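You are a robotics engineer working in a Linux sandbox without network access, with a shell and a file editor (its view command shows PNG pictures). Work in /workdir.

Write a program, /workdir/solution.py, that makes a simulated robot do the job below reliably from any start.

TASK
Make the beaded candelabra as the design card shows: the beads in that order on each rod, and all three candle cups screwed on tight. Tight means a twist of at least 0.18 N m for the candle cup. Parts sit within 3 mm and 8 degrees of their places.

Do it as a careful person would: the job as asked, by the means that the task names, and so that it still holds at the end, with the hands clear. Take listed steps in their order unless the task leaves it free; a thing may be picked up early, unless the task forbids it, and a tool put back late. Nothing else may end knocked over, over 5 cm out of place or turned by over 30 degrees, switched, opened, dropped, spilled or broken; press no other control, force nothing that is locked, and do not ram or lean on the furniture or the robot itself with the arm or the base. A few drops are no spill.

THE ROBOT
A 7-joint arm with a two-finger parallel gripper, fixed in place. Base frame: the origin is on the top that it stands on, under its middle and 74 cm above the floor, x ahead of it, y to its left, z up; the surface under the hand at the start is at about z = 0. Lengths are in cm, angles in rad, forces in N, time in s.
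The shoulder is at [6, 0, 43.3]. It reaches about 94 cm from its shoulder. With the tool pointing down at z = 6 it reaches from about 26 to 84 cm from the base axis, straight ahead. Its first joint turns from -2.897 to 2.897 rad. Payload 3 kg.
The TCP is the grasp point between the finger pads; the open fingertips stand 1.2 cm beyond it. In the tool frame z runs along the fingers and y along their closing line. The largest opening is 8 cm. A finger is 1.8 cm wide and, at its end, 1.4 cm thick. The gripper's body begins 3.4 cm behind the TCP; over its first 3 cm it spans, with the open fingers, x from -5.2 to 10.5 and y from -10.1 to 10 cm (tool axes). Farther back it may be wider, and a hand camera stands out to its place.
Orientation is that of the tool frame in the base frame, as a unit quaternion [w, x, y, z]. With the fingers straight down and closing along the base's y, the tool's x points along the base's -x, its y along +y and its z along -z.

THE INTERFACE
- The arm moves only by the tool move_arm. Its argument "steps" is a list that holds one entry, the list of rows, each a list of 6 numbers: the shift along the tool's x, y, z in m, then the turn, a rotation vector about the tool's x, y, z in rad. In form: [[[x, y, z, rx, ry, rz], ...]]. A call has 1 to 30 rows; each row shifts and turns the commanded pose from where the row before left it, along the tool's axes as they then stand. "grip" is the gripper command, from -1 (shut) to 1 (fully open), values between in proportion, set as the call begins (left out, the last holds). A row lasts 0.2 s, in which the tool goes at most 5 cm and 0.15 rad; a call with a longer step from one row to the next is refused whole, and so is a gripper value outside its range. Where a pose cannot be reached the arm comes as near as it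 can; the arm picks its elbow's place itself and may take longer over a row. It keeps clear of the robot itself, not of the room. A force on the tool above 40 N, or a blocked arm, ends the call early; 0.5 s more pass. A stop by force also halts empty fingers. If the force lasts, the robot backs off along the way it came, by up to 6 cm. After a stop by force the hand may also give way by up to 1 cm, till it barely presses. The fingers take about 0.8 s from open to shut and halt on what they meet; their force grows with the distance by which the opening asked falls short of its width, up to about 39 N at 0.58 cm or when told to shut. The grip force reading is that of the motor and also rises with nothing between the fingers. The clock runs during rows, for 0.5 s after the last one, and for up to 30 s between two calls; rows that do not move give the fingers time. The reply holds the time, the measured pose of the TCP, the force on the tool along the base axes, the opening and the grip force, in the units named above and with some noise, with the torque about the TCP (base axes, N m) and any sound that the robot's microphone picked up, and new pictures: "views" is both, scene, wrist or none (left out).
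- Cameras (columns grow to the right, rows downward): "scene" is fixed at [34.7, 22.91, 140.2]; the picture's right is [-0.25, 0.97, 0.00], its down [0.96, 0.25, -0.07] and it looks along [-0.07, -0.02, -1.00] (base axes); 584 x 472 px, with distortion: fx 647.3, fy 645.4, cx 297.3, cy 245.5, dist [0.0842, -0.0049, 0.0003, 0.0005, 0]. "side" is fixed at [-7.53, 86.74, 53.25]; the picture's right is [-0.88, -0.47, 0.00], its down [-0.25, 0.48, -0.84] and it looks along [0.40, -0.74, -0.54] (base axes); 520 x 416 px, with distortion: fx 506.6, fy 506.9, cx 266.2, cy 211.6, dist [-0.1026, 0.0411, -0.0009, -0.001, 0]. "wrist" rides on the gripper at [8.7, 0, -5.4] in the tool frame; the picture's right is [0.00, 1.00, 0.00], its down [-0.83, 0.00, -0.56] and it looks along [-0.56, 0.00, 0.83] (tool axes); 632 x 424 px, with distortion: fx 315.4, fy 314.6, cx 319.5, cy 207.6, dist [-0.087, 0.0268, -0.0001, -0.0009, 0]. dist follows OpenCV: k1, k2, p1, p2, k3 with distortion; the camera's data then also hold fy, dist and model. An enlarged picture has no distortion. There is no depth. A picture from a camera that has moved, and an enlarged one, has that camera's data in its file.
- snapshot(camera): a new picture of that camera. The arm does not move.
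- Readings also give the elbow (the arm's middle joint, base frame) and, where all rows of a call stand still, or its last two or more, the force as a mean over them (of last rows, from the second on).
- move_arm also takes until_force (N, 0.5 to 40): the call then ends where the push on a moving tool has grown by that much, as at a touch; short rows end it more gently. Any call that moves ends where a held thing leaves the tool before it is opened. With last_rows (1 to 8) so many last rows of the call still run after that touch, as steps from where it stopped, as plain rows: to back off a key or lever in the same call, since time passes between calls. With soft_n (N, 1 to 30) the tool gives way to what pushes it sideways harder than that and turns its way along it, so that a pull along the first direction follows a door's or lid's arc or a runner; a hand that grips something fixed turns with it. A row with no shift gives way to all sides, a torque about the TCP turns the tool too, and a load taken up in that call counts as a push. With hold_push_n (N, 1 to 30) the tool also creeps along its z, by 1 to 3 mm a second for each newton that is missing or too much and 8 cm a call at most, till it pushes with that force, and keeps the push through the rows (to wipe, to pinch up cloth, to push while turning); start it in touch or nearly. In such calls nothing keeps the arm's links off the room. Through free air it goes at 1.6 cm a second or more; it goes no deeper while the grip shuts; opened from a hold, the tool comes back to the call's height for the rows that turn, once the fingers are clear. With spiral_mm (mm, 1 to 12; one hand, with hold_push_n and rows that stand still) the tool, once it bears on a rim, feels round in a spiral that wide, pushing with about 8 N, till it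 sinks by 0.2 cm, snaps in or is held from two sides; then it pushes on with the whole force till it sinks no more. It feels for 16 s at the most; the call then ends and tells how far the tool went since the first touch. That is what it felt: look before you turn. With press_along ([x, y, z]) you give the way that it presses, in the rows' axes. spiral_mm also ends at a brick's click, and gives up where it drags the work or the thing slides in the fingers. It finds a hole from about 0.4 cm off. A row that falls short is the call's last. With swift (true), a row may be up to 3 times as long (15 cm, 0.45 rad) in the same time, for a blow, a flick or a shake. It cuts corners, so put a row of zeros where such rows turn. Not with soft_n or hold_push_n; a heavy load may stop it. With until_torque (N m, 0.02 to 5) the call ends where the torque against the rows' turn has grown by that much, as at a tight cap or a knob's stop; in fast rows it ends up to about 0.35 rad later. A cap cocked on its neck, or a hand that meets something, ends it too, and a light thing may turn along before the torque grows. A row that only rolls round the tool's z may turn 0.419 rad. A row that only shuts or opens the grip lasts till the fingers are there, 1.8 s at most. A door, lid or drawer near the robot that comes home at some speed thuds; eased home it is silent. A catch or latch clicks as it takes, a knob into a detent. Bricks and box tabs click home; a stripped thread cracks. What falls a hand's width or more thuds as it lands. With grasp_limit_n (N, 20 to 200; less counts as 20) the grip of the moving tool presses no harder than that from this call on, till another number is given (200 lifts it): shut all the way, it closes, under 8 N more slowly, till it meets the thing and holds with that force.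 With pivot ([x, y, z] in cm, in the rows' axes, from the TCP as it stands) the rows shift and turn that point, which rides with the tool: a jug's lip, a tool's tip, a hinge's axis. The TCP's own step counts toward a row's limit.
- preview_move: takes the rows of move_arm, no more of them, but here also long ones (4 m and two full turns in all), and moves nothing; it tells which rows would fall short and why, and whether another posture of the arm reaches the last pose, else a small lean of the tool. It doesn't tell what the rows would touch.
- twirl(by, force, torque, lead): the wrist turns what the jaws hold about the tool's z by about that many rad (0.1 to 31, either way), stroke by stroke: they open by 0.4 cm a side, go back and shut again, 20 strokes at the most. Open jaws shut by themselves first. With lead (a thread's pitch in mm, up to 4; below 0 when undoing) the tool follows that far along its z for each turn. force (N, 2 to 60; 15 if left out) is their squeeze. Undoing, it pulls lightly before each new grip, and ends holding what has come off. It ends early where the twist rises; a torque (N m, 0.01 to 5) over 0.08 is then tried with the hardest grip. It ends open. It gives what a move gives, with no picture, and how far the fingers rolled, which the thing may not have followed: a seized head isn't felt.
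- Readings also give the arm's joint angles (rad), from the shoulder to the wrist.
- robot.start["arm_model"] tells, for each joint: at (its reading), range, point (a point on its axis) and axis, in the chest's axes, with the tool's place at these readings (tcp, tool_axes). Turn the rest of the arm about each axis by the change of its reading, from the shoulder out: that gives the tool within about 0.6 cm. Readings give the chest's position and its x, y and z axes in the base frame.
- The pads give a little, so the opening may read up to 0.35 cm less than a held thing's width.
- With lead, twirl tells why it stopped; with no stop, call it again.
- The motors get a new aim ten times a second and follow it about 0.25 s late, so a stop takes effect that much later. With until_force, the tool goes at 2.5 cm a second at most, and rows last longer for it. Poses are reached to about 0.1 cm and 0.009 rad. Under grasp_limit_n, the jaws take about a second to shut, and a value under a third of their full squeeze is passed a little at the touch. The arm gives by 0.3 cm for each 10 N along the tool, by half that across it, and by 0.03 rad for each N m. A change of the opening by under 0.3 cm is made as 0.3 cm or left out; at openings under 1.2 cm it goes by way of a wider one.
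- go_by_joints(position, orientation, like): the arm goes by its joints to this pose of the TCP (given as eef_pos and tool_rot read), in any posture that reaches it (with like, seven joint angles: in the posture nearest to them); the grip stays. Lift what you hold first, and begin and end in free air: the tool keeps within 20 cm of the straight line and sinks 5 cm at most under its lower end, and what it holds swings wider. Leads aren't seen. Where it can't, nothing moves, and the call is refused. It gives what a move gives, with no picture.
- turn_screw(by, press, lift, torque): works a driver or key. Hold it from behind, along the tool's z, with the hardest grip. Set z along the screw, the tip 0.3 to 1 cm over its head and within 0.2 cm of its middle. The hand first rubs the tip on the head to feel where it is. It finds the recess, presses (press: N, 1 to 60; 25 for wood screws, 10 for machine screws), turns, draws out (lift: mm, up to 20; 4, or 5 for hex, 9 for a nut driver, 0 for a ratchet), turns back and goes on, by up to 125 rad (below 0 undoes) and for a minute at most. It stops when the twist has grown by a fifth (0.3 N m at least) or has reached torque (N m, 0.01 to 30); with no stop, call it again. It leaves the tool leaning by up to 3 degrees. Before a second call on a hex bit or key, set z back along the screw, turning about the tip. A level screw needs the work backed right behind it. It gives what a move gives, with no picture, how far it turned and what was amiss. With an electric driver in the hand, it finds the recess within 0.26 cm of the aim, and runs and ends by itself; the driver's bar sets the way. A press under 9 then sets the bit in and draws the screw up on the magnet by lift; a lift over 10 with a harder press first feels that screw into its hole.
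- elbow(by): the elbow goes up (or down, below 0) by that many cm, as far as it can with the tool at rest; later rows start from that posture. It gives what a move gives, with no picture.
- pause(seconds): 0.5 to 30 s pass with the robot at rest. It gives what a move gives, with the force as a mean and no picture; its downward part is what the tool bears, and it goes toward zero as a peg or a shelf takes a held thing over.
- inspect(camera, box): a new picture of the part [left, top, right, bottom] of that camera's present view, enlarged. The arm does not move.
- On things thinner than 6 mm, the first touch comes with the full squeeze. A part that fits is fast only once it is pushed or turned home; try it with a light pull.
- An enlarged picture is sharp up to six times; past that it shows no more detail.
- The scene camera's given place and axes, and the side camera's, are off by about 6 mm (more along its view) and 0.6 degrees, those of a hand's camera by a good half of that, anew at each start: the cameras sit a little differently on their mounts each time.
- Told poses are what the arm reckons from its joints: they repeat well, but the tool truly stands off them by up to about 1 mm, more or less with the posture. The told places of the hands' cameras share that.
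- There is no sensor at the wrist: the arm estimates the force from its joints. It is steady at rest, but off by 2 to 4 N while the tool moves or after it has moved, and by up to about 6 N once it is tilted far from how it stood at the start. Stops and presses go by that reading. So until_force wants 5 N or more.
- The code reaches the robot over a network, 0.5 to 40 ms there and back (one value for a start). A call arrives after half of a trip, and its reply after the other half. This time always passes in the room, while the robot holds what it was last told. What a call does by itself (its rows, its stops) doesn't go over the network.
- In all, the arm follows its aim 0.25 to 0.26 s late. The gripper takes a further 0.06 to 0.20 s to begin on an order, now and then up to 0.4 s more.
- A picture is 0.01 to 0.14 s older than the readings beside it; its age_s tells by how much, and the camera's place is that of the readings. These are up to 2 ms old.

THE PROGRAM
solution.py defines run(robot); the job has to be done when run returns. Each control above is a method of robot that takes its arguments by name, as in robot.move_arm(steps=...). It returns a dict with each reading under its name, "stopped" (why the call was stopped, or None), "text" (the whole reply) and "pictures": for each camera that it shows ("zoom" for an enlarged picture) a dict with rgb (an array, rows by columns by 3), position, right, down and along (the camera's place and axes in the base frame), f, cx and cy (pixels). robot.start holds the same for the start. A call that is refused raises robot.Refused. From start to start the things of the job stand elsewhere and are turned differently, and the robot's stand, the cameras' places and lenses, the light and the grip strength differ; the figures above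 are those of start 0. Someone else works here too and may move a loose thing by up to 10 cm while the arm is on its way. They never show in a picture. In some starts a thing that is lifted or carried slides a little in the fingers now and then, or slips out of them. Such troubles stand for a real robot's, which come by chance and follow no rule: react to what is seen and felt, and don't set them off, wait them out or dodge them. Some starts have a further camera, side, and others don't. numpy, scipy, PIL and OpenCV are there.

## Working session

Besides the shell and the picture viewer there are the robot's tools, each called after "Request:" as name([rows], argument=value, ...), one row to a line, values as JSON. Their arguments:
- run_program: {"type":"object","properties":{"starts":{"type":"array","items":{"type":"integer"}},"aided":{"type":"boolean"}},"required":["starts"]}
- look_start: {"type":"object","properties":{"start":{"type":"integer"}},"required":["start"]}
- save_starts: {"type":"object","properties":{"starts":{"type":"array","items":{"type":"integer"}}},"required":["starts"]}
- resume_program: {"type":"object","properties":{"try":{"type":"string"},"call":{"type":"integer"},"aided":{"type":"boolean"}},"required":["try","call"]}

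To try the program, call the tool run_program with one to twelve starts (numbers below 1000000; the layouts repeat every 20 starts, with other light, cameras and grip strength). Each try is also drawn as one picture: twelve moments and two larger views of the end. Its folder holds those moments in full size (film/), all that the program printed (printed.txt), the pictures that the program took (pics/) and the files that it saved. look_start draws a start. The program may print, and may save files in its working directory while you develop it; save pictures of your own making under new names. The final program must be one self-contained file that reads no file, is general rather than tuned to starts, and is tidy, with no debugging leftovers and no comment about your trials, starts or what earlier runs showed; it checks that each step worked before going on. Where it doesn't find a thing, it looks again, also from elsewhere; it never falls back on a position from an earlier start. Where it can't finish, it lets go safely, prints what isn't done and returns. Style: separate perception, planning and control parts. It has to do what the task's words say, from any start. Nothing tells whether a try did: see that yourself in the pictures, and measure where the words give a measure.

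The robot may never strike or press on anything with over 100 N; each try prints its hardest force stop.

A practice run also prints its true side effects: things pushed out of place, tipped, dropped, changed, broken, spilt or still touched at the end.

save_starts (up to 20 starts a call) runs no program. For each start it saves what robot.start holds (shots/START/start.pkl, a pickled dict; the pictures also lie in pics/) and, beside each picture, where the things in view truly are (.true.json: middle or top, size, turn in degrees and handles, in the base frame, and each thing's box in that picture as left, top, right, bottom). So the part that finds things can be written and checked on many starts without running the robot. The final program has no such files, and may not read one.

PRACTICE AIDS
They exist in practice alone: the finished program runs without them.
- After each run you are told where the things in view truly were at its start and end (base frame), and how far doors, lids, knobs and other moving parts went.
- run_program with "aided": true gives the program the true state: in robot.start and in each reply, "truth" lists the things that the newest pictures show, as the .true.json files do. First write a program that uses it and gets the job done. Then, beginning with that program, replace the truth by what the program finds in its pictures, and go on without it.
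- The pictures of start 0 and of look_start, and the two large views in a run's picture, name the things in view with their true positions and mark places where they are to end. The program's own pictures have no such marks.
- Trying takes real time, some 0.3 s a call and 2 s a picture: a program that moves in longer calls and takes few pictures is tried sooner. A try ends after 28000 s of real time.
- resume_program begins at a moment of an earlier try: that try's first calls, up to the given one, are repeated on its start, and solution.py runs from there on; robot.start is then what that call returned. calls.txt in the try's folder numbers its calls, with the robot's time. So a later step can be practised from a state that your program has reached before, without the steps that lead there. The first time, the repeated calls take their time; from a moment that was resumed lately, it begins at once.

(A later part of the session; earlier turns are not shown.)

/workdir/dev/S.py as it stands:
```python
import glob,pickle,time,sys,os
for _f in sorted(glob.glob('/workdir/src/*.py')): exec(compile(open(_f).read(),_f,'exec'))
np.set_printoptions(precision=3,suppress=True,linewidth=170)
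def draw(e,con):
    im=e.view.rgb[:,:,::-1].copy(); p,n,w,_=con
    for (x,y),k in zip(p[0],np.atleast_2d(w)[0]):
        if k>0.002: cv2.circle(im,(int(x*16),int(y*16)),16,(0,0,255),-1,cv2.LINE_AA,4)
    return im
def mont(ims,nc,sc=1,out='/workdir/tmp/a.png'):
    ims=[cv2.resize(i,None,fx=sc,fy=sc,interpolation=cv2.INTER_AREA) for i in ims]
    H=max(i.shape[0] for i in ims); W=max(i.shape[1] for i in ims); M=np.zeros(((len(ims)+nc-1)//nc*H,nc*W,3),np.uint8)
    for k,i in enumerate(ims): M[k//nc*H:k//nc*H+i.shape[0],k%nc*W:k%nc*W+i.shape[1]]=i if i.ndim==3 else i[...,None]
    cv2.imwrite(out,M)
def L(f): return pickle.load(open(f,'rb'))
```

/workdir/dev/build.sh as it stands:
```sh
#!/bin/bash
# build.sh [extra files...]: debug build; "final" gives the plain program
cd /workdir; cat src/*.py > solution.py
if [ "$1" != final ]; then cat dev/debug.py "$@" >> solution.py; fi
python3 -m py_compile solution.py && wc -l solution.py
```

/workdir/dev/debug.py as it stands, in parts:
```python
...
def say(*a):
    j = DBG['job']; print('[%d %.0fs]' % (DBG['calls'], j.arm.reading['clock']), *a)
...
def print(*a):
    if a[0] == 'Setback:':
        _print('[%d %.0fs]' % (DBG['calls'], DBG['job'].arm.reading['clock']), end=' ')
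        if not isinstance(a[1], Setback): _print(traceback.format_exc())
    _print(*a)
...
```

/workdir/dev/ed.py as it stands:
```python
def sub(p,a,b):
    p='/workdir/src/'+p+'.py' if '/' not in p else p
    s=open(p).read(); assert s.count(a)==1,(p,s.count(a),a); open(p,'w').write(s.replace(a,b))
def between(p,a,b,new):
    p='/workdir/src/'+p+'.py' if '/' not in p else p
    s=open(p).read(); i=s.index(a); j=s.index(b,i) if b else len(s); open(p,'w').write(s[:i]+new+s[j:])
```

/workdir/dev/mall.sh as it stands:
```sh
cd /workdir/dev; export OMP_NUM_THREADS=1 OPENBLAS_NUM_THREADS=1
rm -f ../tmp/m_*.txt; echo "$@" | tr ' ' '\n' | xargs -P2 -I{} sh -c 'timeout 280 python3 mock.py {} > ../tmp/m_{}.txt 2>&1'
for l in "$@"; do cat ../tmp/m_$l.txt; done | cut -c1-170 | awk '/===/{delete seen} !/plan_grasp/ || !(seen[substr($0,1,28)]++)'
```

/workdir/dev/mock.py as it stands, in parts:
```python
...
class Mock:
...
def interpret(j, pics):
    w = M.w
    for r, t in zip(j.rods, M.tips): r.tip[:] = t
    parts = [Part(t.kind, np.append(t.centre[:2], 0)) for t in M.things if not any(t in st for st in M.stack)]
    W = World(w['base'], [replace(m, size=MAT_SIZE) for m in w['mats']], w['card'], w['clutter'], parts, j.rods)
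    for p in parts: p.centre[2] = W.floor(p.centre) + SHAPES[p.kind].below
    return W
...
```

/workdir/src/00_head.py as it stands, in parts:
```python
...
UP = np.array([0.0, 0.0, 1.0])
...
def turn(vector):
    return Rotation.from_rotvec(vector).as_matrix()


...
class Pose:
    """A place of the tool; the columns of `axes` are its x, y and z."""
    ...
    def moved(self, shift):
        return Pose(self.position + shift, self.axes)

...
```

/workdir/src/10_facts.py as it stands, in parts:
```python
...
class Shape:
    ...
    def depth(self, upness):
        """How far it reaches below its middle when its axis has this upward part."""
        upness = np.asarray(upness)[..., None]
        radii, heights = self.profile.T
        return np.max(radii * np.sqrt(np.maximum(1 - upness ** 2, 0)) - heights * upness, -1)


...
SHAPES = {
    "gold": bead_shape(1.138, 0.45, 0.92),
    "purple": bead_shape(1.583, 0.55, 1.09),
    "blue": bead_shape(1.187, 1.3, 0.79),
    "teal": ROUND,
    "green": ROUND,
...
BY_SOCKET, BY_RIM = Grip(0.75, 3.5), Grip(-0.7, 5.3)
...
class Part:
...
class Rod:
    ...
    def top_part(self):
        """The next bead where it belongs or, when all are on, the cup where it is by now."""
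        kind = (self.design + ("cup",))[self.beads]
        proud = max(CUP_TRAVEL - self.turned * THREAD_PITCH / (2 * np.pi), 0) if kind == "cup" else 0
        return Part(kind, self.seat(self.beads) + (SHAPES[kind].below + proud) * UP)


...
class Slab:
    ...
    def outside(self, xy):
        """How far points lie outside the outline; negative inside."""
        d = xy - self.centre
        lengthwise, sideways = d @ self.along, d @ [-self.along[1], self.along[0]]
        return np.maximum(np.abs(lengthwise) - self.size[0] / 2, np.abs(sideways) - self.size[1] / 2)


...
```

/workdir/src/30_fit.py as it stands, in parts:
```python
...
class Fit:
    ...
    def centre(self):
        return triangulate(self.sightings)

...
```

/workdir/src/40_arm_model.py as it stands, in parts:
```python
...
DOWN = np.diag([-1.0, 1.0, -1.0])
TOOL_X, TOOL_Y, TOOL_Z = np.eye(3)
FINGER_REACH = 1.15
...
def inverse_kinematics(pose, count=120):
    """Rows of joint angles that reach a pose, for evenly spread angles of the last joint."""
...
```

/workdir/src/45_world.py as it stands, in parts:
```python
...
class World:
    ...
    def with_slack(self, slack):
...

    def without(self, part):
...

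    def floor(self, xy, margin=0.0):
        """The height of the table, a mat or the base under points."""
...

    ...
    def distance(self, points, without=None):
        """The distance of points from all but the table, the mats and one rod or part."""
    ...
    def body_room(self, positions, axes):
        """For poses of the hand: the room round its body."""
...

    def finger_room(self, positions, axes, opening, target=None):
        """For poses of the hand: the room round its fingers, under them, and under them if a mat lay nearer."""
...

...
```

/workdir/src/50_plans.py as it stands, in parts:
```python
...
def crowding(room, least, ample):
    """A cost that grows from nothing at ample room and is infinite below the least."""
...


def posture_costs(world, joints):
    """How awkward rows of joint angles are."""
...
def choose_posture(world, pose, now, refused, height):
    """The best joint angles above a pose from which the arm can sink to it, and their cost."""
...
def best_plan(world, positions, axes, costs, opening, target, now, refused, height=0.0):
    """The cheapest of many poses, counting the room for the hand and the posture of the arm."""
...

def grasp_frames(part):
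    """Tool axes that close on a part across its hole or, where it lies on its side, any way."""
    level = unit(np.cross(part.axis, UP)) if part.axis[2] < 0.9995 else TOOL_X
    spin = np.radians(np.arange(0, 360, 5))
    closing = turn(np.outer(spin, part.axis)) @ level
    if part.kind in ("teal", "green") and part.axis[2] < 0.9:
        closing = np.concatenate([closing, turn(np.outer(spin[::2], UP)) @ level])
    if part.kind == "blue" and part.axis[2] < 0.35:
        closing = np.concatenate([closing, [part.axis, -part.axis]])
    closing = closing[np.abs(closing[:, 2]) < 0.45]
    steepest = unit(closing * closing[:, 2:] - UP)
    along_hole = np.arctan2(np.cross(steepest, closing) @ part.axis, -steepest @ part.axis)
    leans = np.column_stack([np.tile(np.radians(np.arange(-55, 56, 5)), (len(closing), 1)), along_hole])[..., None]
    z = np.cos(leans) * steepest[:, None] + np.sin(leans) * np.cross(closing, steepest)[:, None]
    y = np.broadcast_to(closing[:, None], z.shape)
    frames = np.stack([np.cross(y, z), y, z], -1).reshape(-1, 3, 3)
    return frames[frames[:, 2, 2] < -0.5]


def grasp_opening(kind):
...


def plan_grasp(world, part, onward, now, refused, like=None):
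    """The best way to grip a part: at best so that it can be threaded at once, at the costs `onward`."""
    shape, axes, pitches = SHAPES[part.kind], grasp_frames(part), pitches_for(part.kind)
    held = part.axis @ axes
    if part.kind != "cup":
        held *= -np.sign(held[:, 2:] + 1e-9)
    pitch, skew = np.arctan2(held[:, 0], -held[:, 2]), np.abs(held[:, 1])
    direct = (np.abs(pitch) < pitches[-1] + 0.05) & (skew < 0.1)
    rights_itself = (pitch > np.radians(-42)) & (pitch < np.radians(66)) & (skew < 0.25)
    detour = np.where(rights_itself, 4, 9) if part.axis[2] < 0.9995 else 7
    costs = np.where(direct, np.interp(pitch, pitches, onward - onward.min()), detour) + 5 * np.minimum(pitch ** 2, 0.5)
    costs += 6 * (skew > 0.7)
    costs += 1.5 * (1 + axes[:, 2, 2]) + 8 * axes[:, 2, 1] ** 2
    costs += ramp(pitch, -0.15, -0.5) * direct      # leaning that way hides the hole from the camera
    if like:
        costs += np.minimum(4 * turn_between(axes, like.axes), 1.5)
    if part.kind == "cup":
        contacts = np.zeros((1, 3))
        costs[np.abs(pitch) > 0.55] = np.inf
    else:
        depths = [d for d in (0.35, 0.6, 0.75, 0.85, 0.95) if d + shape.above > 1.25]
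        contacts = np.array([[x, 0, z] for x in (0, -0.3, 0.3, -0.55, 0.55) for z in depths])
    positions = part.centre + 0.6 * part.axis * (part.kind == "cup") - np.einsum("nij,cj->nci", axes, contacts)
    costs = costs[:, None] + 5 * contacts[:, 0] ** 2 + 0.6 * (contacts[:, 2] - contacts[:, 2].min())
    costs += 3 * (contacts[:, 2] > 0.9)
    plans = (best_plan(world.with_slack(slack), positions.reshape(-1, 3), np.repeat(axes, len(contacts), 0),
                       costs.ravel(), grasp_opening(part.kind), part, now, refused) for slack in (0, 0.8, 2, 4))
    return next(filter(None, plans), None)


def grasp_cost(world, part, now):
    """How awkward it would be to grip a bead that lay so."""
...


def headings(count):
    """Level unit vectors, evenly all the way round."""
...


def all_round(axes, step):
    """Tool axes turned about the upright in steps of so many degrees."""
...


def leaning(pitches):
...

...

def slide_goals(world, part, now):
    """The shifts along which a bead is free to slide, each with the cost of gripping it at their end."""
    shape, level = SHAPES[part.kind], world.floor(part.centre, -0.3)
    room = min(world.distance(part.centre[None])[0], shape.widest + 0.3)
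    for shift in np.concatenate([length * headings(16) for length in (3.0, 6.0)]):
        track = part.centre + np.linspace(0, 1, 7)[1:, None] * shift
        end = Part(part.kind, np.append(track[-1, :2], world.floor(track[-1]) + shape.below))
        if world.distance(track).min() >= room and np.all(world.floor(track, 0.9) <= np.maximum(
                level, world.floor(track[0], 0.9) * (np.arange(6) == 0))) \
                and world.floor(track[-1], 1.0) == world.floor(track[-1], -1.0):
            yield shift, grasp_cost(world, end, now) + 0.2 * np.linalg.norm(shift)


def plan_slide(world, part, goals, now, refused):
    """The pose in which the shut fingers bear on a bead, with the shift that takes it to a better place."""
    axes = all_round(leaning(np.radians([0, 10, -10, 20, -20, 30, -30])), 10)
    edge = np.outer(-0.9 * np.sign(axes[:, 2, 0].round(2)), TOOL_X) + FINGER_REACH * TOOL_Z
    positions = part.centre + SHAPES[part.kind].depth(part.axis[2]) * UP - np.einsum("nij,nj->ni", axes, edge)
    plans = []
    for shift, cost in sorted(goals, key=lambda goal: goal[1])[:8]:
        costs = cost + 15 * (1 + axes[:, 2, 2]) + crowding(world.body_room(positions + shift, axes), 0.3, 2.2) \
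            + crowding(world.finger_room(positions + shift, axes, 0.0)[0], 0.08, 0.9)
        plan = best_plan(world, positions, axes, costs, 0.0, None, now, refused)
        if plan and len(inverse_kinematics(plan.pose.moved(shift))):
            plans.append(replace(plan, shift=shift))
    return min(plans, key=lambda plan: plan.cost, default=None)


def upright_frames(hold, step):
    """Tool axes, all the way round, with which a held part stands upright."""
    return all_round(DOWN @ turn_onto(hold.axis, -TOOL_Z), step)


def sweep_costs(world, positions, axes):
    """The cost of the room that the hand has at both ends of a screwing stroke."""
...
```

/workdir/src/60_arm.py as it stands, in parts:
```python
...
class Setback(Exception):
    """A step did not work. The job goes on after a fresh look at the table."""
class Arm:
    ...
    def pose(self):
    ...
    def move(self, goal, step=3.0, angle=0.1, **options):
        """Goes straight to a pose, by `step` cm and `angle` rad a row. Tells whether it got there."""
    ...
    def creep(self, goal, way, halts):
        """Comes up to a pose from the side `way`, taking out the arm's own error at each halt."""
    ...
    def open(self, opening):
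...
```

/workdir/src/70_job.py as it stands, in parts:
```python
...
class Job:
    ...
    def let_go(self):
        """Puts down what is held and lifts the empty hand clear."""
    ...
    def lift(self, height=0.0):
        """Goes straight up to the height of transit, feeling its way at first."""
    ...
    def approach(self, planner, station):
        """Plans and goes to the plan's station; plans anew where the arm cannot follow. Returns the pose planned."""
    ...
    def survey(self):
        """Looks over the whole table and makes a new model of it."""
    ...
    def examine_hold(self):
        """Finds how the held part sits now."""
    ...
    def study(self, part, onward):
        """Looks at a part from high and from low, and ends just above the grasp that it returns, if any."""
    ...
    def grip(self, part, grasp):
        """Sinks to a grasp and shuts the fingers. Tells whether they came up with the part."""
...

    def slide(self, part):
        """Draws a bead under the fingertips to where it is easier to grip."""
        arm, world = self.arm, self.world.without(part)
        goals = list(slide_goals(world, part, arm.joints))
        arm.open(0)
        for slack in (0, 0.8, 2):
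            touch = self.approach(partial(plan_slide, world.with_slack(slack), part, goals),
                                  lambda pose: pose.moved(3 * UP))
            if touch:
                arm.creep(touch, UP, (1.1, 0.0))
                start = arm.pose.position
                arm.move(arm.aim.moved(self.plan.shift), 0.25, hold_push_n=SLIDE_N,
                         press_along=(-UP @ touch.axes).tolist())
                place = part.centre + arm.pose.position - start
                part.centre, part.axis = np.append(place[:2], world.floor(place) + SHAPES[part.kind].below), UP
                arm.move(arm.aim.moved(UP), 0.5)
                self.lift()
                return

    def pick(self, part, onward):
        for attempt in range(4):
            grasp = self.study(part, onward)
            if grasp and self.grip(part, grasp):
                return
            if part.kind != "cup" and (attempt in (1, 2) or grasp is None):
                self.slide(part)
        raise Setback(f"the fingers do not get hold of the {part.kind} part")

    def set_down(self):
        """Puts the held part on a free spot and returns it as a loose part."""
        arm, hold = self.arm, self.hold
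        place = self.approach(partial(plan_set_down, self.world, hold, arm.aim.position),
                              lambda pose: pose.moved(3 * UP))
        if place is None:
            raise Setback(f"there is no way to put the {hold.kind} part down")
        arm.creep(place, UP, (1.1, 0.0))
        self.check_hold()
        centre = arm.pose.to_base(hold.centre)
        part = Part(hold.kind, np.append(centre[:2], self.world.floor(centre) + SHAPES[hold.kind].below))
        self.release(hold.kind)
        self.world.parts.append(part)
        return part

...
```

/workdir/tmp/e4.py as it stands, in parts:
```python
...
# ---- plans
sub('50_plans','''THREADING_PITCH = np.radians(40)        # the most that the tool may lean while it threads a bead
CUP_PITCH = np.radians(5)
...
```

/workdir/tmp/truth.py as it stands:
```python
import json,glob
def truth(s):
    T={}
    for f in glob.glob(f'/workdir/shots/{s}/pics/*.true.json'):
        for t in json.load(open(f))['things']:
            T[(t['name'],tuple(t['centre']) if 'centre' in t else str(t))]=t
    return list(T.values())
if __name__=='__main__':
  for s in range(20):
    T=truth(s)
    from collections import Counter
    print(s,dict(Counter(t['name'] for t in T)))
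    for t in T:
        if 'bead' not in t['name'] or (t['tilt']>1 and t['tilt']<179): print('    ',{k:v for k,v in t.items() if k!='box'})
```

View /workdir/tmp/a.png

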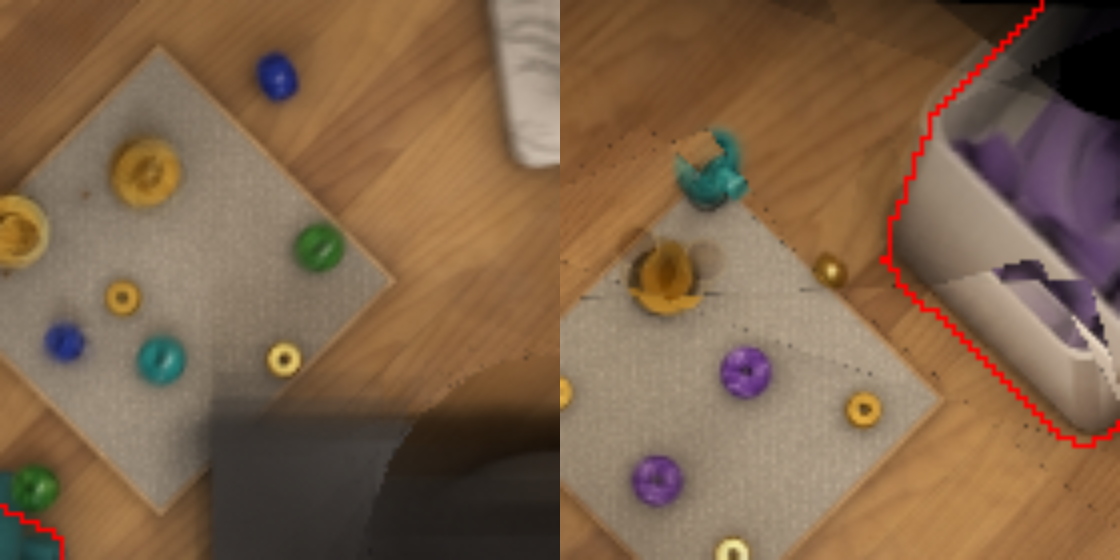

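```bash
cd /workdir && python3 - <<'E'
import sys; sys.path.insert(0,'dev')
from ed import *
sub('50_plans','''    plans = (best_plan(world.with_slack(slack), positions.reshape(-1, 3), np.repeat(axes, len(contacts), 0),
                       costs.ravel(), grasp_opening(part.kind), part, now, refused) for slack in (0, 0.8, 2, 4))
    return next(filter(None, plans), None)
''','''    return with_least_slack(world, (0, 0.8, 2, 4), lambda roomier: best_plan(
        roomier, positions.reshape(-1, 3), np.repeat(axes, len(contacts), 0), costs.ravel(),
        grasp_opening(part.kind), part, now, refused))
''')
sub('50_plans','''def grasp_frames(part):''','''def with_least_slack(world, slacks, planner):
    """The plan that enters the clutter's hull no further than it must."""
    for slack in slacks:
        plan = planner(world.with_slack(slack))
        if plan:
            return replace(plan, cost=plan.cost + 2 * slack)
    return None


def grasp_frames(part):''')
between('50_plans','def slide_goals','def upright_frames','''def slide_goals(world, part, now):
    """The shifts along which a bead is free to slide, each with the cost of gripping it at their end."""
    shape, level = SHAPES[part.kind], world.floor(part.centre, -0.3)
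    room, goals = min(world.distance(part.centre[None])[0], shape.widest + 0.3), []
    for shift in np.concatenate([length * headings(16) for length in (3.0, 6.0)]):
        track = part.centre + np.linspace(0.3, 1, 6)[:, None] * shift
        floors = world.floor(track, 0.9)
        if world.distance(track).min() >= room and floors.max() <= level and floors[-1] == world.floor(track[-1], -1):
            end = Part(part.kind, np.append(track[-1, :2], floors[-1] + shape.below))
            goals.append((shift, grasp_cost(world, end, now) + 0.2 * np.linalg.norm(shift)))
    return sorted(goals, key=lambda goal: goal[1])[:8]


def plan_slide(world, part, goals, now, refused):
    """The pose in which the shut fingers bear on a bead, with the shift that takes it to a better place."""
    leans = np.radians([[roll, pitch, 0] for roll in (0, 12, -12, 24, -24) for pitch in range(-30, 31, 10)])
    axes = all_round(DOWN @ turn(leans), 15)
    lowest = FINGER_REACH * TOOL_Z - np.sign(axes[:, 2].round(1)) * [0.9, 1.4, 0]
    positions = part.centre + SHAPES[part.kind].depth(part.axis[2]) * UP - np.einsum("nij,nj->ni", axes, lowest)

    def cheapest(roomier):
        plans = []
        for shift, cost in goals:
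            costs = (cost + 15 * (1 + axes[:, 2, 2]) + crowding(roomier.body_room(positions + shift, axes), 0.3, 2.2)
                     + crowding(roomier.finger_room(positions + shift, axes, 0.0)[0], 0.08, 0.9))
            plan = best_plan(roomier, positions, axes, costs, 0.0, None, now, refused)
            if plan and len(inverse_kinematics(plan.pose.moved(shift))):
                plans.append(replace(plan, shift=shift))
        return min(plans, key=lambda plan: plan.cost, default=None)

    return with_least_slack(world, (0, 0.8, 2), cheapest)


''')
between('70_job','    def slide(self','    def set_down(self','''    def slide(self, part):
        """Draws a bead under the fingertips to where it is easier to grip. Tells whether there was a way."""
        arm, world = self.arm, self.world.without(part)
        arm.open(0)
        touch = self.approach(partial(plan_slide, world, part, slide_goals(world, part, arm.joints)),
                              lambda pose: pose.moved(3 * UP))
        if touch is None:
            return False
        arm.creep(touch, UP, (1.1, 0.0))
        start = arm.pose.position
        arm.move(arm.aim.moved(self.plan.shift), 0.25, hold_push_n=SLIDE_N, press_along=(-UP @ touch.axes).tolist())
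        place = part.centre + arm.pose.position - start
        part.centre, part.axis = np.append(place[:2], world.floor(place) + SHAPES[part.kind].below), UP
        arm.move(arm.aim.moved(UP), 0.5)
        self.lift()
        return True

    def pick(self, part, onward):
        for attempt in range(4):
            grasp = self.study(part, onward)
            if grasp and self.grip(part, grasp):
                return
            slid = part.kind != "cup" and (grasp is None or attempt in (1, 2)) and self.slide(part)
            if grasp is None and not slid:
                break
        raise Setback(f"the fingers do not get hold of the {part.kind} part")

''')
E
bash dev/mall.sh 2 17 13 16
```

```text
=== layout 2
   plan_grasp [  1.6 -42.4   1.8] yaw 135 pitch -25 roll 0 cost 13.9 [-2.2  0.3  0.6  2.4 -0.6  0.9 -3.5] 2.1s
   plan_threading NONE
   put down, tilt 5
   plan_grasp NONE
   plan_slide [ -1.1 -24.    2.5] yaw -137 pitch -20 roll -12 cost 25.1 [-0.4  0.3 -0.7  2.9  2.1 -0.3 -0.9] 2.4s
   slid gold [-3.  0.  0.] [ -3.   -24.5    0.45]
   plan_grasp [ -2.9 -24.4   1.4] yaw -135 pitch -10 roll 0 cost 13.6 [-1.6  0.1 -0.   2.8  2.5 -0.2 -1.8] 1.8s
fetch second outer cup [25.  25.   5.2 25.  25.  25.  25. ] 0.1s
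   plan_turning NONE
   plan_turning NONE
   plan_turning NONE
   UNREACHABLE [30.72  -3.537 27.367]
2 left [] calls 1244 sim 1394 cpu 62 [26. 26. 26.]
=== layout 17
   plan_grasp NONE
   plan_slide NONE
Setback: the fingers do not get hold of the gold part
   UNREACHABLE [21.369 14.003 27.367]
   plan_grasp [ 69.9 -22.1   1.5] yaw -45 pitch -20 roll 0 cost 13.2 [-0.1  0.6 -0.2  1.9 -0.1  0.3  0.6] 1.0s
   plan_grasp [ 69.4 -21.7   2.3] yaw -50 pitch -25 roll 0 cost 10.5 [ 0.   0.7 -0.4  2.  -0.2  0.2  0.8] 0.5s
   plan_grasp [ 69.2 -21.4   2.1] yaw -45 pitch 20 roll 0 cost 22.6 [-0.4  0.9 -0.   1.4  0.2  1.2  0.3] 1.9s
   plan_slide [ 69.3 -22.2   2.7] yaw -120 pitch -20 roll 0 cost 19.4 [ 0.3  0.9 -0.7  1.6  0.3  0.9  1.7] 0.6s
   slid gold [6. 0. 0.] [ 75.75 -22.     0.45]
   plan_grasp [ 75.6 -21.6   1.4] yaw -100 pitch -10 roll 0 cost 8.1 [-0.1  0.9 -0.2  1.4  0.   0.9  1.5] 0.5s
   plan_grasp [ 75.8 -21.8   1.4] yaw -100 pitch -10 roll 0 cost 8.6 [-0.1  0.9 -0.2  1.4  0.   0.9  1.5] 0.4s
   plan_slide NONE
Setback: the fingers do not get hold of the gold part
   UNREACHABLE [21.369 14.003 27.367]
   plan_slide NONE
Setback: the fingers do not get hold of the gold part
   UNREACHABLE [21.369 14.003 27.367]
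   plan_slide NONE
Setback: the fingers do not get hold of the gold part
   UNREACHABLE [21.369 14.003 27.367]
17 left ['the cup of the first outer rod is not on', 'the middle rod lacks the beads gold', 'the cup of the middle rod is not on', 'the cup of the second outer rod is not
=== layout 13
   plan_grasp NONE
   slid purple [ 1.148  2.772 -0.   ] [25.398 -0.228  0.55 ]
13 left [] calls 1214 sim 1370 cpu 48 [26. 26. 26.]
=== layout 16
   plan_grasp NONE
   plan_grasp [26.4 29.6  1.8] yaw 96 pitch -5 roll -6 cost 9.0 [ 1.5  0.1 -0.3  2.9  1.   0.  -1.5] 0.2s
   plan_grasp [25.2 56.3  1.9] yaw -125 pitch 45 roll 0 cost 18.0 [ 1.1  0.5  0.1  2.1 -2.4  0.3 -0.6] 2.5s
   plan_grasp [25.3 56.2  2.1] yaw -115 pitch 45 roll 0 cost 20.3 [ 0.7  0.6  0.5  2.1 -2.6  0.3 -0.8] 1.8s
   plan_grasp [25.2 56.2  2.1] yaw -115 pitch 45 roll 0 cost 19.5 [ 0.6  0.6  0.6  2.1 -2.6  0.3 -0.8] 1.9s
   put down, tilt 90
   plan_grasp [25.9 44.8  2.8] yaw 63 pitch -25 roll 0 cost 9.8 [ 1.3  0.4 -0.   2.2  2.4 -0.1 -2.2] 0.1s
   put down, tilt 18
   plan_grasp [ 33.2 -24.9   1.5] yaw -90 pitch -20 roll 0 cost 12.5 [ 0.7  0.2 -1.3  2.9 -0.   0.   1. ] 0.9s
   plan_grasp [ 33.2 -24.6   2. ] yaw 94 pitch 40 roll -3 cost 24.3 [-0.3  0.1 -0.3  2.8 -2.   0.5 -0.3] 0.3s
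   put down, tilt 21
16 left [] calls 1312 sim 1500 cpu 27 [26. 26. 26.]
```

Request:
save_starts(starts=[17])

```text
shots/17: start.pkl, 
```

```bash
cd /workdir/dev; ls ../shots/17/pics; cat > t13.py <<'E'
from mock import *
import mock
print([ (t['name'],t['centre'],t['tilt']) for t in truth(17)])
for lay,xy in ((17,[17,17]),):
  M=mock.M=Mock(lay); j=mock.JOB=Job(M); w=j.world=interpret(j,None)
  p=min(w.parts,key=lambda p:np.linalg.norm(p.centre[:2]-xy)); print(p,[m.outside(p.centre[:2]) for m in w.mats], w.distance(p.centre[None]+np.arange(0,14,2)[:,None]*UP,p))
  w.parts=[q for q in w.parts if q.kind=='cup']
  for r in w.rods: r.beads=min(len(r.design),6)
  for pitch in (-40,-30,-20,-10,0,10,20,30,40):
    axes=all_round(leaning(np.radians([pitch])),15)
    pos=p.centre+.45*UP-axes@[0,0,1.15]
    br=w.body_room(pos,axes)
    print(pitch,' body',br.round(1))
    print('   ik  ',np.array([min(choose_posture(w,Pose(a,b),M.q,[],0)[1],99) for a,b in zip(pos,axes)]).round(0))
    print('   low ',np.array([min(posture_costs(w,q).min(),99) if len(q:=inverse_kinematics(Pose(a,b))) else -1 for a,b in zip(pos,axes)]).round(0))
E
python3 t13.py
```

```text
000_scene.json
000_scene.png
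000_side.json
000_side.png
000_wrist.json
000_wrist.png
[]
Part(kind='gold', centre=array([17.5 , 17.25,  1.25]), score=1.0, axis=array([0., 0., 1.])) [np.float64(43.34474232091498), np.float64(-1.6528992158266842)] [2.5   2.5   2.5   2.5   2.5   2.712 3.944]
-40  body [-6.3 -9.9 -9.9 -8.6 -7.9 -7.1 -7.1 -6.  -4.9 -3.5 -2.2 -1.5 -2.3 -2.3 -2.3 -2.3 -2.3 -2.7 -3.  -4.5 -6.  -7.1 -7.1 -5.3]
   ik   [ 5. 99. 99. 99. 99. 99. 99. 99.  4.  3. 99.  1.  1.  1.  1.  1.  1.  1.  1.  1.  2. 99.  4.  3.]
   low  [ 1.  3. 99. 99. 99. 99. 99.  2.  1.  0.  0.  0.  0.  0.  0.  0.  0.  0.  0.  0.  0.  0.  1.  1.]
-30  body [-6.3 -9.4 -9.5 -7.8 -6.  -6.2 -6.2 -6.  -4.6 -3.8 -3.  -0.6 -0.1 -0.1 -1.7 -1.7 -2.3 -3.  -3.8 -4.6 -5.4 -6.2 -6.2 -5. ]
   ik   [99. 99. 99. 99. 99. 99. 99. 99.  3.  2.  2. 99.  3.  1.  1.  1.  1.  1.  1.  3. 99.  3.  2.  3.]
   low  [ 1.  3. 99. -1. -1. 99. 99.  2.  1.  1.  0.  0.  0.  0.  0.  0.  0.  0.  0.  0.  0.  0.  0.  0.]
-20  body [-6.3 -7.3 -7.3 -7.3 -5.4 -5.3 -5.3 -5.3 -4.8 -3.7 -3.1 -1.5 -0.6 -0.9 -1.  -1.8 -3.  -3.1 -3.7 -4.3 -5.3 -5.3 -5.3 -4.5]
   ik   [99. 99. 99. 99. 99. 99. 99. 99.  4.  1.  1.  2.  2. 99. 99. 99. 99. 99. 99. 99.  2.  2.  2.  2.]
   low  [ 1.  1.  4. -1. -1.  4.  2.  1.  1.  1.  1.  0.  0.  0.  0.  0.  0.  0.  0.  0.  0.  0.  0.  0.]
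-10  body [-5.  -5.  -5.  -5.  -5.  -4.6 -4.6 -4.6 -4.4 -4.  -3.5 -2.4 -1.7 -2.  -2.  -2.4 -3.4 -3.6 -3.9 -4.3 -4.6 -4.6 -4.6 -4.2]
   ik   [ 2.  3. 99.  2.  4.  4. 99.  2.  1.  1.  2.  2.  2.  2.  2.  2.  2.  2.  2.  2.  2.  2.  2.  2.]
   low  [1. 1. 1. 1. 1. 1. 1. 1. 1. 1. 1. 1. 1. 0. 0. 0. 0. 0. 0. 0. 0. 0. 0. 1.]
0  body [-2.9 -2.9 -2.9 -3.  -3.9 -3.9 -3.9 -3.9 -3.9 -3.9 -3.9 -3.2 -2.7 -3.  -2.9 -3.  -3.9 -3.9 -3.9 -3.9 -3.9 -3.9 -3.9 -3.2]
   ik   [3. 3. 3. 3. 3. 3. 3. 3. 2. 3. 3. 3. 3. 3. 3. 3. 3. 3. 3. 3. 3. 3. 3. 3.]
   low  [1. 1. 1. 1. 1. 1. 1. 1. 1. 1. 1. 1. 1. 1. 1. 1. 1. 1. 1. 1. 1. 1. 1. 1.]
10  body [-1.8 -1.8 -1.8 -2.4 -3.4 -3.6 -3.9 -4.3 -4.6 -4.6 -4.6 -3.9 -3.6 -3.8 -3.6 -3.6 -4.5 -4.6 -4.6 -4.6 -4.4 -4.  -3.5 -2.4]
   ik   [ 2.  2.  2.  2.  2.  2.  2.  2.  2.  2.  3.  4.  7. 99. 99.  2.  2.  3. 99.  3.  2.  2.  2.  2.]
   low  [0. 0. 0. 0. 0. 0. 0. 0. 0. 0. 0. 1. 1. 1. 1. 1. 1. 1. 1. 1. 1. 0. 0. 0.]
20  body [-0.9 -0.9 -0.9 -1.8 -3.  -3.1 -3.7 -4.3 -5.3 -5.3 -5.3 -4.5 -4.2 -4.4 -4.2 -4.  -5.1 -5.3 -5.3 -5.3 -4.8 -3.7 -3.1 -1.5]
   ik   [ 3. 99. 99. 99. 99. 99. 99. 99.  2.  2.  2.  2. 99. 99. 99. 99. 99. 99. 99. 99.  4.  2.  2.  2.]
   low  [ 0.  0.  0.  0.  0.  0.  0.  0.  0.  0.  0.  0.  1.  1.  3. -1. -1.  4.  2.  1.  0.  0.  0.  0.]
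30  body [-0.2 -0.2 -0.2 -1.1 -2.3 -3.  -3.8 -4.6 -5.4 -6.2 -6.2 -5.  -4.9 -4.9 -4.9 -4.5 -5.5 -6.2 -6.2 -6.  -4.6 -3.8 -3.  -0.6]
   ik   [ 3.  1.  1.  0.  0.  0.  1.  2. 99.  3.  2.  3. 99. 99. 99. 99. 99. 99. 99. 99.  4.  2.  3. 99.]
   low  [ 0.  0.  0.  0.  0.  0.  0.  0.  0.  0.  0.  0.  1.  3. 99. -1. -1. 99. 99.  1.  0.  0.  0.  0.]
40  body [ 0.7  0.4  0.3 -0.4 -1.5 -2.7 -3.  -4.5 -6.  -7.1 -7.1 -5.3 -6.1 -5.9 -5.8 -7.5 -7.7 -7.1 -7.1 -6.  -4.9 -3.5 -2.2  0.3]
   ik   [ 1.  1.  1.  1.  1.  1.  1.  1.  1. 99.  4.  3.  5. 99. 99. 99. 99. 99. 99. 99.  2.  3. 99.  1.]
   low  [ 0.  0.  0.  0.  0.  0.  0.  0.  0.  0.  1.  1.  1.  3. 99. 99. 99. 99. 99.  1.  0.  0.  0.  0.]
```

View /workdir/shots/17/pics/000_side.png

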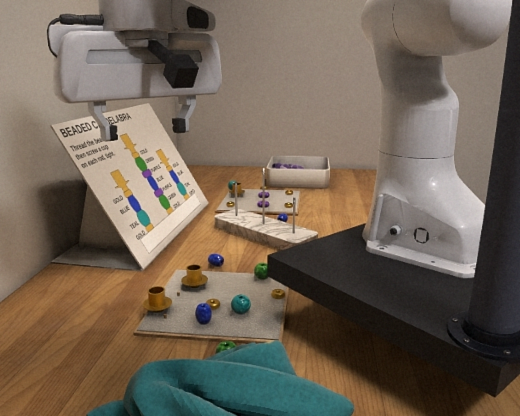

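```bash
cd /workdir/dev; sed -i 's/for pitch in range(-30, 31, 10)\])/for pitch in range(-50, 51, 10)])/' ../src/50_plans.py; cat > t13.py <<'E'
from mock import *
import mock
for lay in (2,):
  M=mock.M=Mock(lay); j=mock.JOB=Job(M); w=j.world=interpret(j,None)
  w.parts=[]
  for r in w.rods: r.beads=len(r.design)
  r=w.rods[2]; r.has_cup=True; r.turned=25; w.rods[0].has_cup=True; print(r.tip)
  for g in (BY_SOCKET,BY_RIM):
   for pitch in (-18,-12,-6,6,12,18):
    axes=all_round(leaning(np.radians([pitch])),15)
    pos=np.tile(r.top_part.centre+g.height*UP,(24,1))
    br=w.body_room(pos,axes)
    print(pitch,' body',br.round(1))
    print('   ik  ',np.array([min(choose_posture(w,Pose(a,b),M.q,[],0)[1],99) for a,b in zip(pos,axes)]).round(0))
E
python3 t13.py; bash mall.sh 17
```

```text
[22.462 -1.518 10.4  ]
-18  body [-5.8 -4.1 -3.7 -4.2 -3.6 -2.4 -2.2 -2.  -0.3  1.3 -0.1 -0.1 -0.4  1.   0.8 -0.3 -1.6 -2.4 -2.2 -3.2 -3.9 -2.1 -3.1 -5.8]
   ik   [99. 99. 99. 99. 99.  6.  1.  1.  2.  2.  2.  3.  3.  2.  2.  2.  1.  1.  3. 99. 99. 99. 99. 99.]
-12  body [-5.3 -3.9 -2.2 -3.4 -3.4 -2.4 -2.2 -2.2 -0.7  1.7  0.3  0.1  0.3  1.5  1.3  0.  -1.9 -2.4 -2.2 -3.2 -3.1 -1.1 -3.  -5.2]
   ik   [99. 99. 99. 99. 99.  7.  2.  1.  2.  2.  2.  2.  2.  2.  2.  2.  1.  1.  5. 99. 99. 99. 99. 99.]
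-6  body [-4.5 -3.5 -0.6 -2.2 -3.  -2.4 -2.2 -2.5 -1.   1.4  1.   0.9  0.9  2.   1.8 -0.4 -2.2 -2.4 -2.2 -3.  -2.3 -0.1 -2.7 -4.5]
   ik   [99. 99. 99. 99.  9.  5.  3.  2.  2.  3.  3.  3.  4.  3.  3.  2.  2.  3.  7.  8. 99. 99. 99. 99.]
6  body [-3.1 -2.5 -0.3 -0.4 -2.2 -2.4 -2.2 -3.  -2.4 -1.2  0.9  0.8  0.7  0.9  0.7 -1.7 -3.  -2.4 -2.2 -2.5 -1.   0.5 -2.  -3.2]
   ik   [ 4.  3.  3.  3.  5. 99. 99.  9. 99. 99. 99. 99. 99. 99. 99. 99.  9.  5.  3.  2.  3.  3.  4.  4.]
12  body [-2.5 -2.  -0.1  0.  -1.9 -2.4 -2.2 -3.2 -3.3 -2.7 -1.2 -1.7 -1.8 -1.4 -0.6 -2.7 -3.4 -2.4 -2.2 -2.2 -0.7  0.7 -1.6 -2.5]
   ik   [ 2.  2.  2.  2.  2.  3.  7. 99. 99. 99. 99. 99. 99. 99. 99. 99. 99.  7.  2.  2.  2.  3.  2.  2.]
18  body [-1.7 -1.4  0.2 -0.3 -1.6 -2.4 -2.2 -3.2 -3.9 -4.2 -3.1 -4.1 -4.2 -3.4 -1.9 -3.5 -3.6 -2.4 -2.2 -2.  -0.3  0.9 -1.  -1.8]
   ik   [ 3.  2.  2.  2.  2.  2.  4. 99. 99. 99. 99. 99. 99. 99. 99. 99. 99.  6.  1.  2.  2.  2.  3.  3.]
-18  body [-5.8 -4.1 -3.7 -4.2 -3.6 -2.4 -2.2 -2.  -0.3  1.3 -0.9 -0.9 -1.1  0.9  0.5 -0.9 -1.6 -2.4 -2.2 -3.2 -3.9 -2.1 -3.1 -5.8]
   ik   [99. 99. 99. 99. 99.  5.  1.  1.  2.  2.  2.  3.  3.  2.  2.  2.  1.  1.  2. 99. 99. 99. 99. 99.]
-12  body [-5.3 -3.9 -2.2 -3.4 -3.4 -2.4 -2.2 -2.2 -0.7  1.2 -0.3 -0.6 -0.5  0.9  0.8 -0.4 -1.9 -2.4 -2.2 -3.2 -3.1 -1.1 -3.  -5.2]
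   ik   [99. 99. 99. 99. 99.  6.  2.  1.  2.  2.  2.  2.  2.  2.  2.  2.  2.  1.  4. 99. 99. 99. 99. 99.]
-6  body [-4.5 -3.5 -0.6 -2.2 -3.  -2.4 -2.2 -2.5 -1.   1.3  0.3 -0.2  0.   1.   1.1 -0.4 -2.2 -2.4 -2.2 -3.  -2.3 -0.1 -2.7 -4.5]
   ik   [99. 99. 99. 99.  7.  5.  3.  2.  2.  3.  3.  3.  4.  3.  3.  3.  2.  3.  7.  7. 10. 99. 99. 99.]
6  body [-3.1 -2.5 -0.3 -0.4 -2.2 -2.4 -2.2 -3.  -2.4 -1.2  0.9  0.8  0.7  0.9  0.7 -1.7 -3.  -2.4 -2.2 -2.5 -1.   0.5 -2.  -3.2]
   ik   [ 4.  3.  3.  3.  5. 99. 99.  8. 10. 99. 99. 99. 99. 99. 99. 99.  7.  5.  3.  2.  3.  3.  5.  4.]
12  body [-2.5 -2.  -0.1 -0.4 -1.9 -2.4 -2.2 -3.2 -3.3 -2.7 -1.2 -1.7 -1.8 -1.4 -0.6 -2.7 -3.4 -2.4 -2.2 -2.2 -0.7  0.7 -1.6 -2.5]
   ik   [ 2.  2.  2.  2.  2.  3.  6. 99. 99. 99. 99. 99. 99. 99. 99. 99. 99.  6.  2.  2.  2.  3.  2.  2.]
18  body [-1.7 -1.4  0.2 -0.9 -1.6 -2.4 -2.2 -3.2 -3.9 -4.2 -3.1 -4.1 -4.2 -3.4 -1.9 -3.5 -3.6 -2.4 -2.2 -2.  -0.3  0.9 -1.  -1.8]
   ik   [ 3.  2.  2.  2.  2.  2.  3. 99. 99. 99. 99. 99. 99. 99. 99. 99. 99.  5.  1.  2.  2.  2.  3.  3.]
=== layout 17
   plan_grasp NONE
   plan_slide NONE
Setback: the fingers do not get hold of the gold part
   UNREACHABLE [21.369 14.003 27.367]
   plan_grasp [ 69.9 -22.1   1.5] yaw -45 pitch -20 roll 0 cost 13.2 [-0.1  0.6 -0.2  1.9 -0.1  0.3  0.6] 0.9s
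   plan_grasp [ 69.4 -21.7   2.3] yaw -50 pitch -25 roll 0 cost 10.5 [ 0.   0.7 -0.4  2.  -0.2  0.2  0.8] 0.5s
   plan_grasp [ 69.2 -21.4   2.1] yaw -45 pitch 20 roll 0 cost 22.6 [-0.4  0.9 -0.   1.4  0.2  1.2  0.3] 1.8s
   plan_slide [ 69.3 -22.2   2.7] yaw -120 pitch -20 roll 0 cost 19.4 [ 0.3  0.9 -0.7  1.6  0.3  0.9  1.7] 1.2s
   slid gold [6. 0. 0.] [ 75.75 -22.     0.45]
   plan_grasp [ 75.6 -21.6   1.4] yaw -100 pitch -10 roll 0 cost 8.1 [-0.1  0.9 -0.2  1.4  0.   0.9  1.5] 0.5s
   plan_grasp [ 75.8 -21.8   1.4] yaw -100 pitch -10 roll 0 cost 8.6 [-0.1  0.9 -0.2  1.4  0.   0.9  1.5] 0.5s
   plan_slide [17.5 17.3  3.2] yaw 15 pitch 40 roll 0 cost 9.8 [ 0.5 -0.   0.3  2.9  0.4  1.   0.2] 1.5s
   slid gold [ 4.243 -4.243 -0.   ] [21.743 13.007  1.25 ]
17 left [] calls 1315 sim 1508 cpu 71 [26. 26. 26.]
```

```bash
cd /workdir; cat > tmp/x_slide.py <<'E'


def work(j):
    j.let_go(); j.survey(); b = j.world.base.centre
    near = lambda xy: min(j.world.parts, key=lambda p: np.linalg.norm(p.centre[:2] - xy))
    if abs(b[1] + 3.6) < 1 and b[0] < 33: todo = [((0, -24.5), 0), ((53.2, 13.4), 1)]
    elif abs(b[1] - 13.5) < 1: todo = [((24.2, -3), 0), ((27.9, 30.1), 1)]
    else: todo = [((17.5, 17.2), 0), ((69.7, -22), 0)]
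    for xy, force in todo:
        try:
            p = near(xy); say('==== try', p)
            if force:
                j.study(p, np.zeros(9)); j.lift(); j.slide(p)
            j.pick(p, np.zeros(9)); j.examine_hold(); j.set_down()
        except Setback as e:
            print('Setback:', e); j.let_go()
Job.work = work
E
dev/build.sh tmp/x_slide.py
```

```text
2043 solution.py
```

Request:
run_program(starts=[2,13,17])

```text
start 2: the program ran to its end; ended at 320 s after 218 calls; force stops 0; side effects: none; picture: runs/026_start2/film.png
truly, at the start (base frame, cm): candelabra base middle [30.8, -3.6, 7.5], turned -14.0 degrees; spacer bead middle [53.2, 13.4, 1.3], turned -72.0 degrees; round bead middle [49.2, 19.5, 2.1], turned 82.0 degrees; barrel bead middle [57.4, 18.1, 2.1], turned 122.0 degrees; spacer bead middle [41.4, 12.6, 1.3], turned 162.0 degrees; spacer bead middle [6.3, -21.7, 1.3], turned -39.0 degrees; round bead middle [1.0, -41.9, 1.3], turned 46.0 degrees; barrel bead middle [11.6, -17.3, 2.1], turned -68.0 degrees; spacer bead middle [22.1, -31.1, 1.3], turned -75.0 degrees; spacer bead middle [-0.1, -24.5, 0.5], turned 25.0 degrees; round bead middle [53.1, 23.0, 2.1], turned 82.0 degrees; disc bead middle [24.5, -26.0, 1.4], turned -107.0 degrees; barrel bead middle [45.7, 7.7, 2.1], turned 162.0 degrees; disc bead middle [16.6, -28.9, 1.4], turned -117.0 degrees; round bead middle [45.3, 16.1, 2.1], turned -118.0 degrees; spacer bead middle [14.2, -24.0, 1.3], turned 171.0 degrees
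truly, at the end (base frame, cm): candelabra base middle [30.8, -3.6, 7.5], turned -14.0 degrees; spacer bead middle [52.0, 10.9, 1.3], turned -77.0 degrees; round bead middle [49.2, 19.5, 2.1], turned 82.0 degrees; barrel bead middle [57.4, 18.1, 2.1], turned 122.0 degrees; spacer bead middle [41.4, 12.6, 1.3], turned 162.0 degrees; spacer bead middle [6.3, -21.7, 1.3], turned -39.0 degrees; round bead middle [1.0, -41.9, 1.3], turned 46.0 degrees; barrel bead middle [11.6, -17.3, 2.1], turned -68.0 degrees; spacer bead middle [22.1, -31.1, 1.3], turned -75.0 degrees; spacer bead middle [14.0, -49.0, 0.5], turned -94.0 degrees; round bead middle [53.1, 22.9, 2.1], turned 82.0 degrees; disc bead middle [24.5, -26.0, 1.4], turned -107.0 degrees; barrel bead middle [45.7, 7.7, 2.1], turned 162.0 degrees; disc bead middle [16.6, -28.9, 1.4], turned -117.0 degrees; round bead middle [45.3, 16.0, 2.1], turned -118.0 degrees; spacer bead middle [14.2, -24.0, 1.3], turned 171.0 degrees
8] yaw 45 pitch 0 roll 0 cost 0.9 q [ 0.3  0.3 -0.   2.5  0.   0.4 -0.6] 0.1s
[213 315s] creep False left [-0.03  0.01  0.02] of 0.00 F [-0.7, 1.5, -0.4] tilt 0.002
Not done: the first outer rod lacks the beads gold, teal, blue, gold; the cup of the first outer rod is not on; the middle rod lacks the beads gold, green, purple, blue, purple, green, gold; the cup of the middle rod is not on; the second outer rod lacks the beads gold, teal, blue, gold; the cup of the second outer rod is not on
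                                                                                                                                                                                                                                                                                                                                                                                                                                                                                                                                                                                                                                                                                                                                                                                                                                                                                                                                                                                                                                                                                                                                                                                                                                                                                                                                                                                                                                                                                                                                                                                                                                                                                                                                                                                                                                                                                                                                                                                                                                                                                END

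start 13: the program ran to its end; ended at 221 s after 181 calls; force stops 0; side effects: none; picture: runs/026_start13/film.png
truly, at the start (base frame, cm): candelabra base middle [33.5, 13.5, 7.5], turned -90.0 degrees; spacer bead middle [40.4, 44.4, 1.3], turned 90.0 degrees; round bead middle [26.5, 43.6, 2.1], turned 130.0 degrees; barrel bead middle [33.0, 48.8, 2.1], turned 170.0 degrees; spacer bead middle [27.9, 30.1, 0.9], turned -69.0 degrees; spacer bead middle [40.5, -10.3, 1.3], turned -74.0 degrees; round bead middle [53.3, -20.7, 1.3], turned 14.0 degrees; barrel bead middle [25.5, -15.0, 2.1], turned 174.0 degrees; spacer bead middle [33.7, -12.0, 1.3], turned -148.0 degrees; spacer bead middle [44.4, -23.3, 1.3], turned 155.0 degrees; round bead middle [45.2, 49.5, 1.4], turned 50.0 degrees; disc bead middle [24.2, -3.0, 0.9], turned -1.0 degrees; barrel bead middle [33.8, 37.8, 2.1], turned 170.0 degrees; disc bead middle [33.9, -17.2, 1.4], turned -108.0 degrees; round bead middle [26.5, 38.4, 2.1], turned -70.0 degrees; spacer bead middle [42.2, -4.5, 1.3], turned 111.0 degrees
truly, at the end (base frame, cm): candelabra base middle [33.5, 13.5, 7.5], turned -90.0 degrees; spacer bead middle [40.4, 44.4, 1.3], turned 90.0 degrees; round bead middle [26.5, 43.6, 2.1], turned 130.0 degrees; barrel bead middle [33.0, 48.8, 2.1], turned 170.0 degrees; spacer bead middle [13.9, 35.1, 0.5], turned 25.0 degrees; spacer bead middle [40.5, -10.3, 1.3], turned -74.0 degrees; round bead middle [53.3, -20.7, 1.3], turned 14.0 degrees; barrel bead middle [25.5, -15.0, 2.1], turned 174.0 degrees; spacer bead middle [33.7, -12.0, 1.3], turned -148.0 degrees; spacer bead middle [44.4, -23.3, 1.3], turned 155.0 degrees; round bead middle [45.2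, 49.5, 1.4], turned 50.0 degrees; disc bead middle [40.0, -18.9, 1.4], turned 54.0 degrees; barrel bead middle [33.8, 37.8, 2.1], turned 170.0 degrees; disc bead middle [33.9, -17.2, 1.4], turned -108.0 degrees; round bead middle [26.5, 38.4, 2.1], turned -70.0 degrees; spacer bead middle [42.2, -4.5, 1.3], turned 111.0 degrees
] yaw -150 pitch 1 roll 0 cost 1.7 q [ 1.1  0.   0.2  2.9 -0.1  0.3 -2.3] 0.1s
[176 215s] creep True left [-0.01  0.03  0.04] of 0.00 F [-1.4, -2.9, 0.4] tilt 0.003
Not done: the first outer rod lacks the beads gold, teal, blue, gold; the cup of the first outer rod is not on; the middle rod lacks the beads gold, green, purple, blue, purple, green, gold; the cup of the middle rod is not on; the second outer rod lacks the beads gold, teal, blue, gold; the cup of the second outer rod is not on
                                                                                                                                                                                                                                                                                                                                                                                                                                                                                                                                                                                                                                                                                                                                                                                                                                                                                                                                                                                                                                                                                                                                                                                                                                                                                                                                                                                                                                                                                                                                                                                                                                     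                                                                                                                                                                                                                                                                                                                                                                                                                                           END

start 17: the program ran to its end; ended at 177 s after 138 calls; force stops 0; side effects: none; picture: runs/026_start17/film.png
truly, at the start (base frame, cm): 
truly, at the end (base frame, cm): 
set_down [ 47.77 -29.96   1.68] yaw -105 pitch 30 roll 0 cost 2.0 q [-0.7  0.4 -0.   2.1  0.6  0.9  0.6] 0.1s
[133 173s] Setback: the gold part has left the fingers
Not done: the first outer rod lacks the beads gold, teal, blue, gold; the cup of the first outer rod is not on; the middle rod lacks the beads gold, green, purple, blue, purple, green, gold; the cup of the middle rod is not on; the second outer rod lacks the beads gold, teal, blue, gold; the cup of the second outer rod is not on
                                                                                                                                                                                                                                                                                                                                                                                                                                                                                                                                                                                                                                                                                                                                                                                                                                                                                                                                                                                                                                                                                                                                                                                                                                                                                                        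                                                                                                                                                                                                                                                                                                                                                                                                                                                                                                                                                                                                                                                                                                                                                                        END
```

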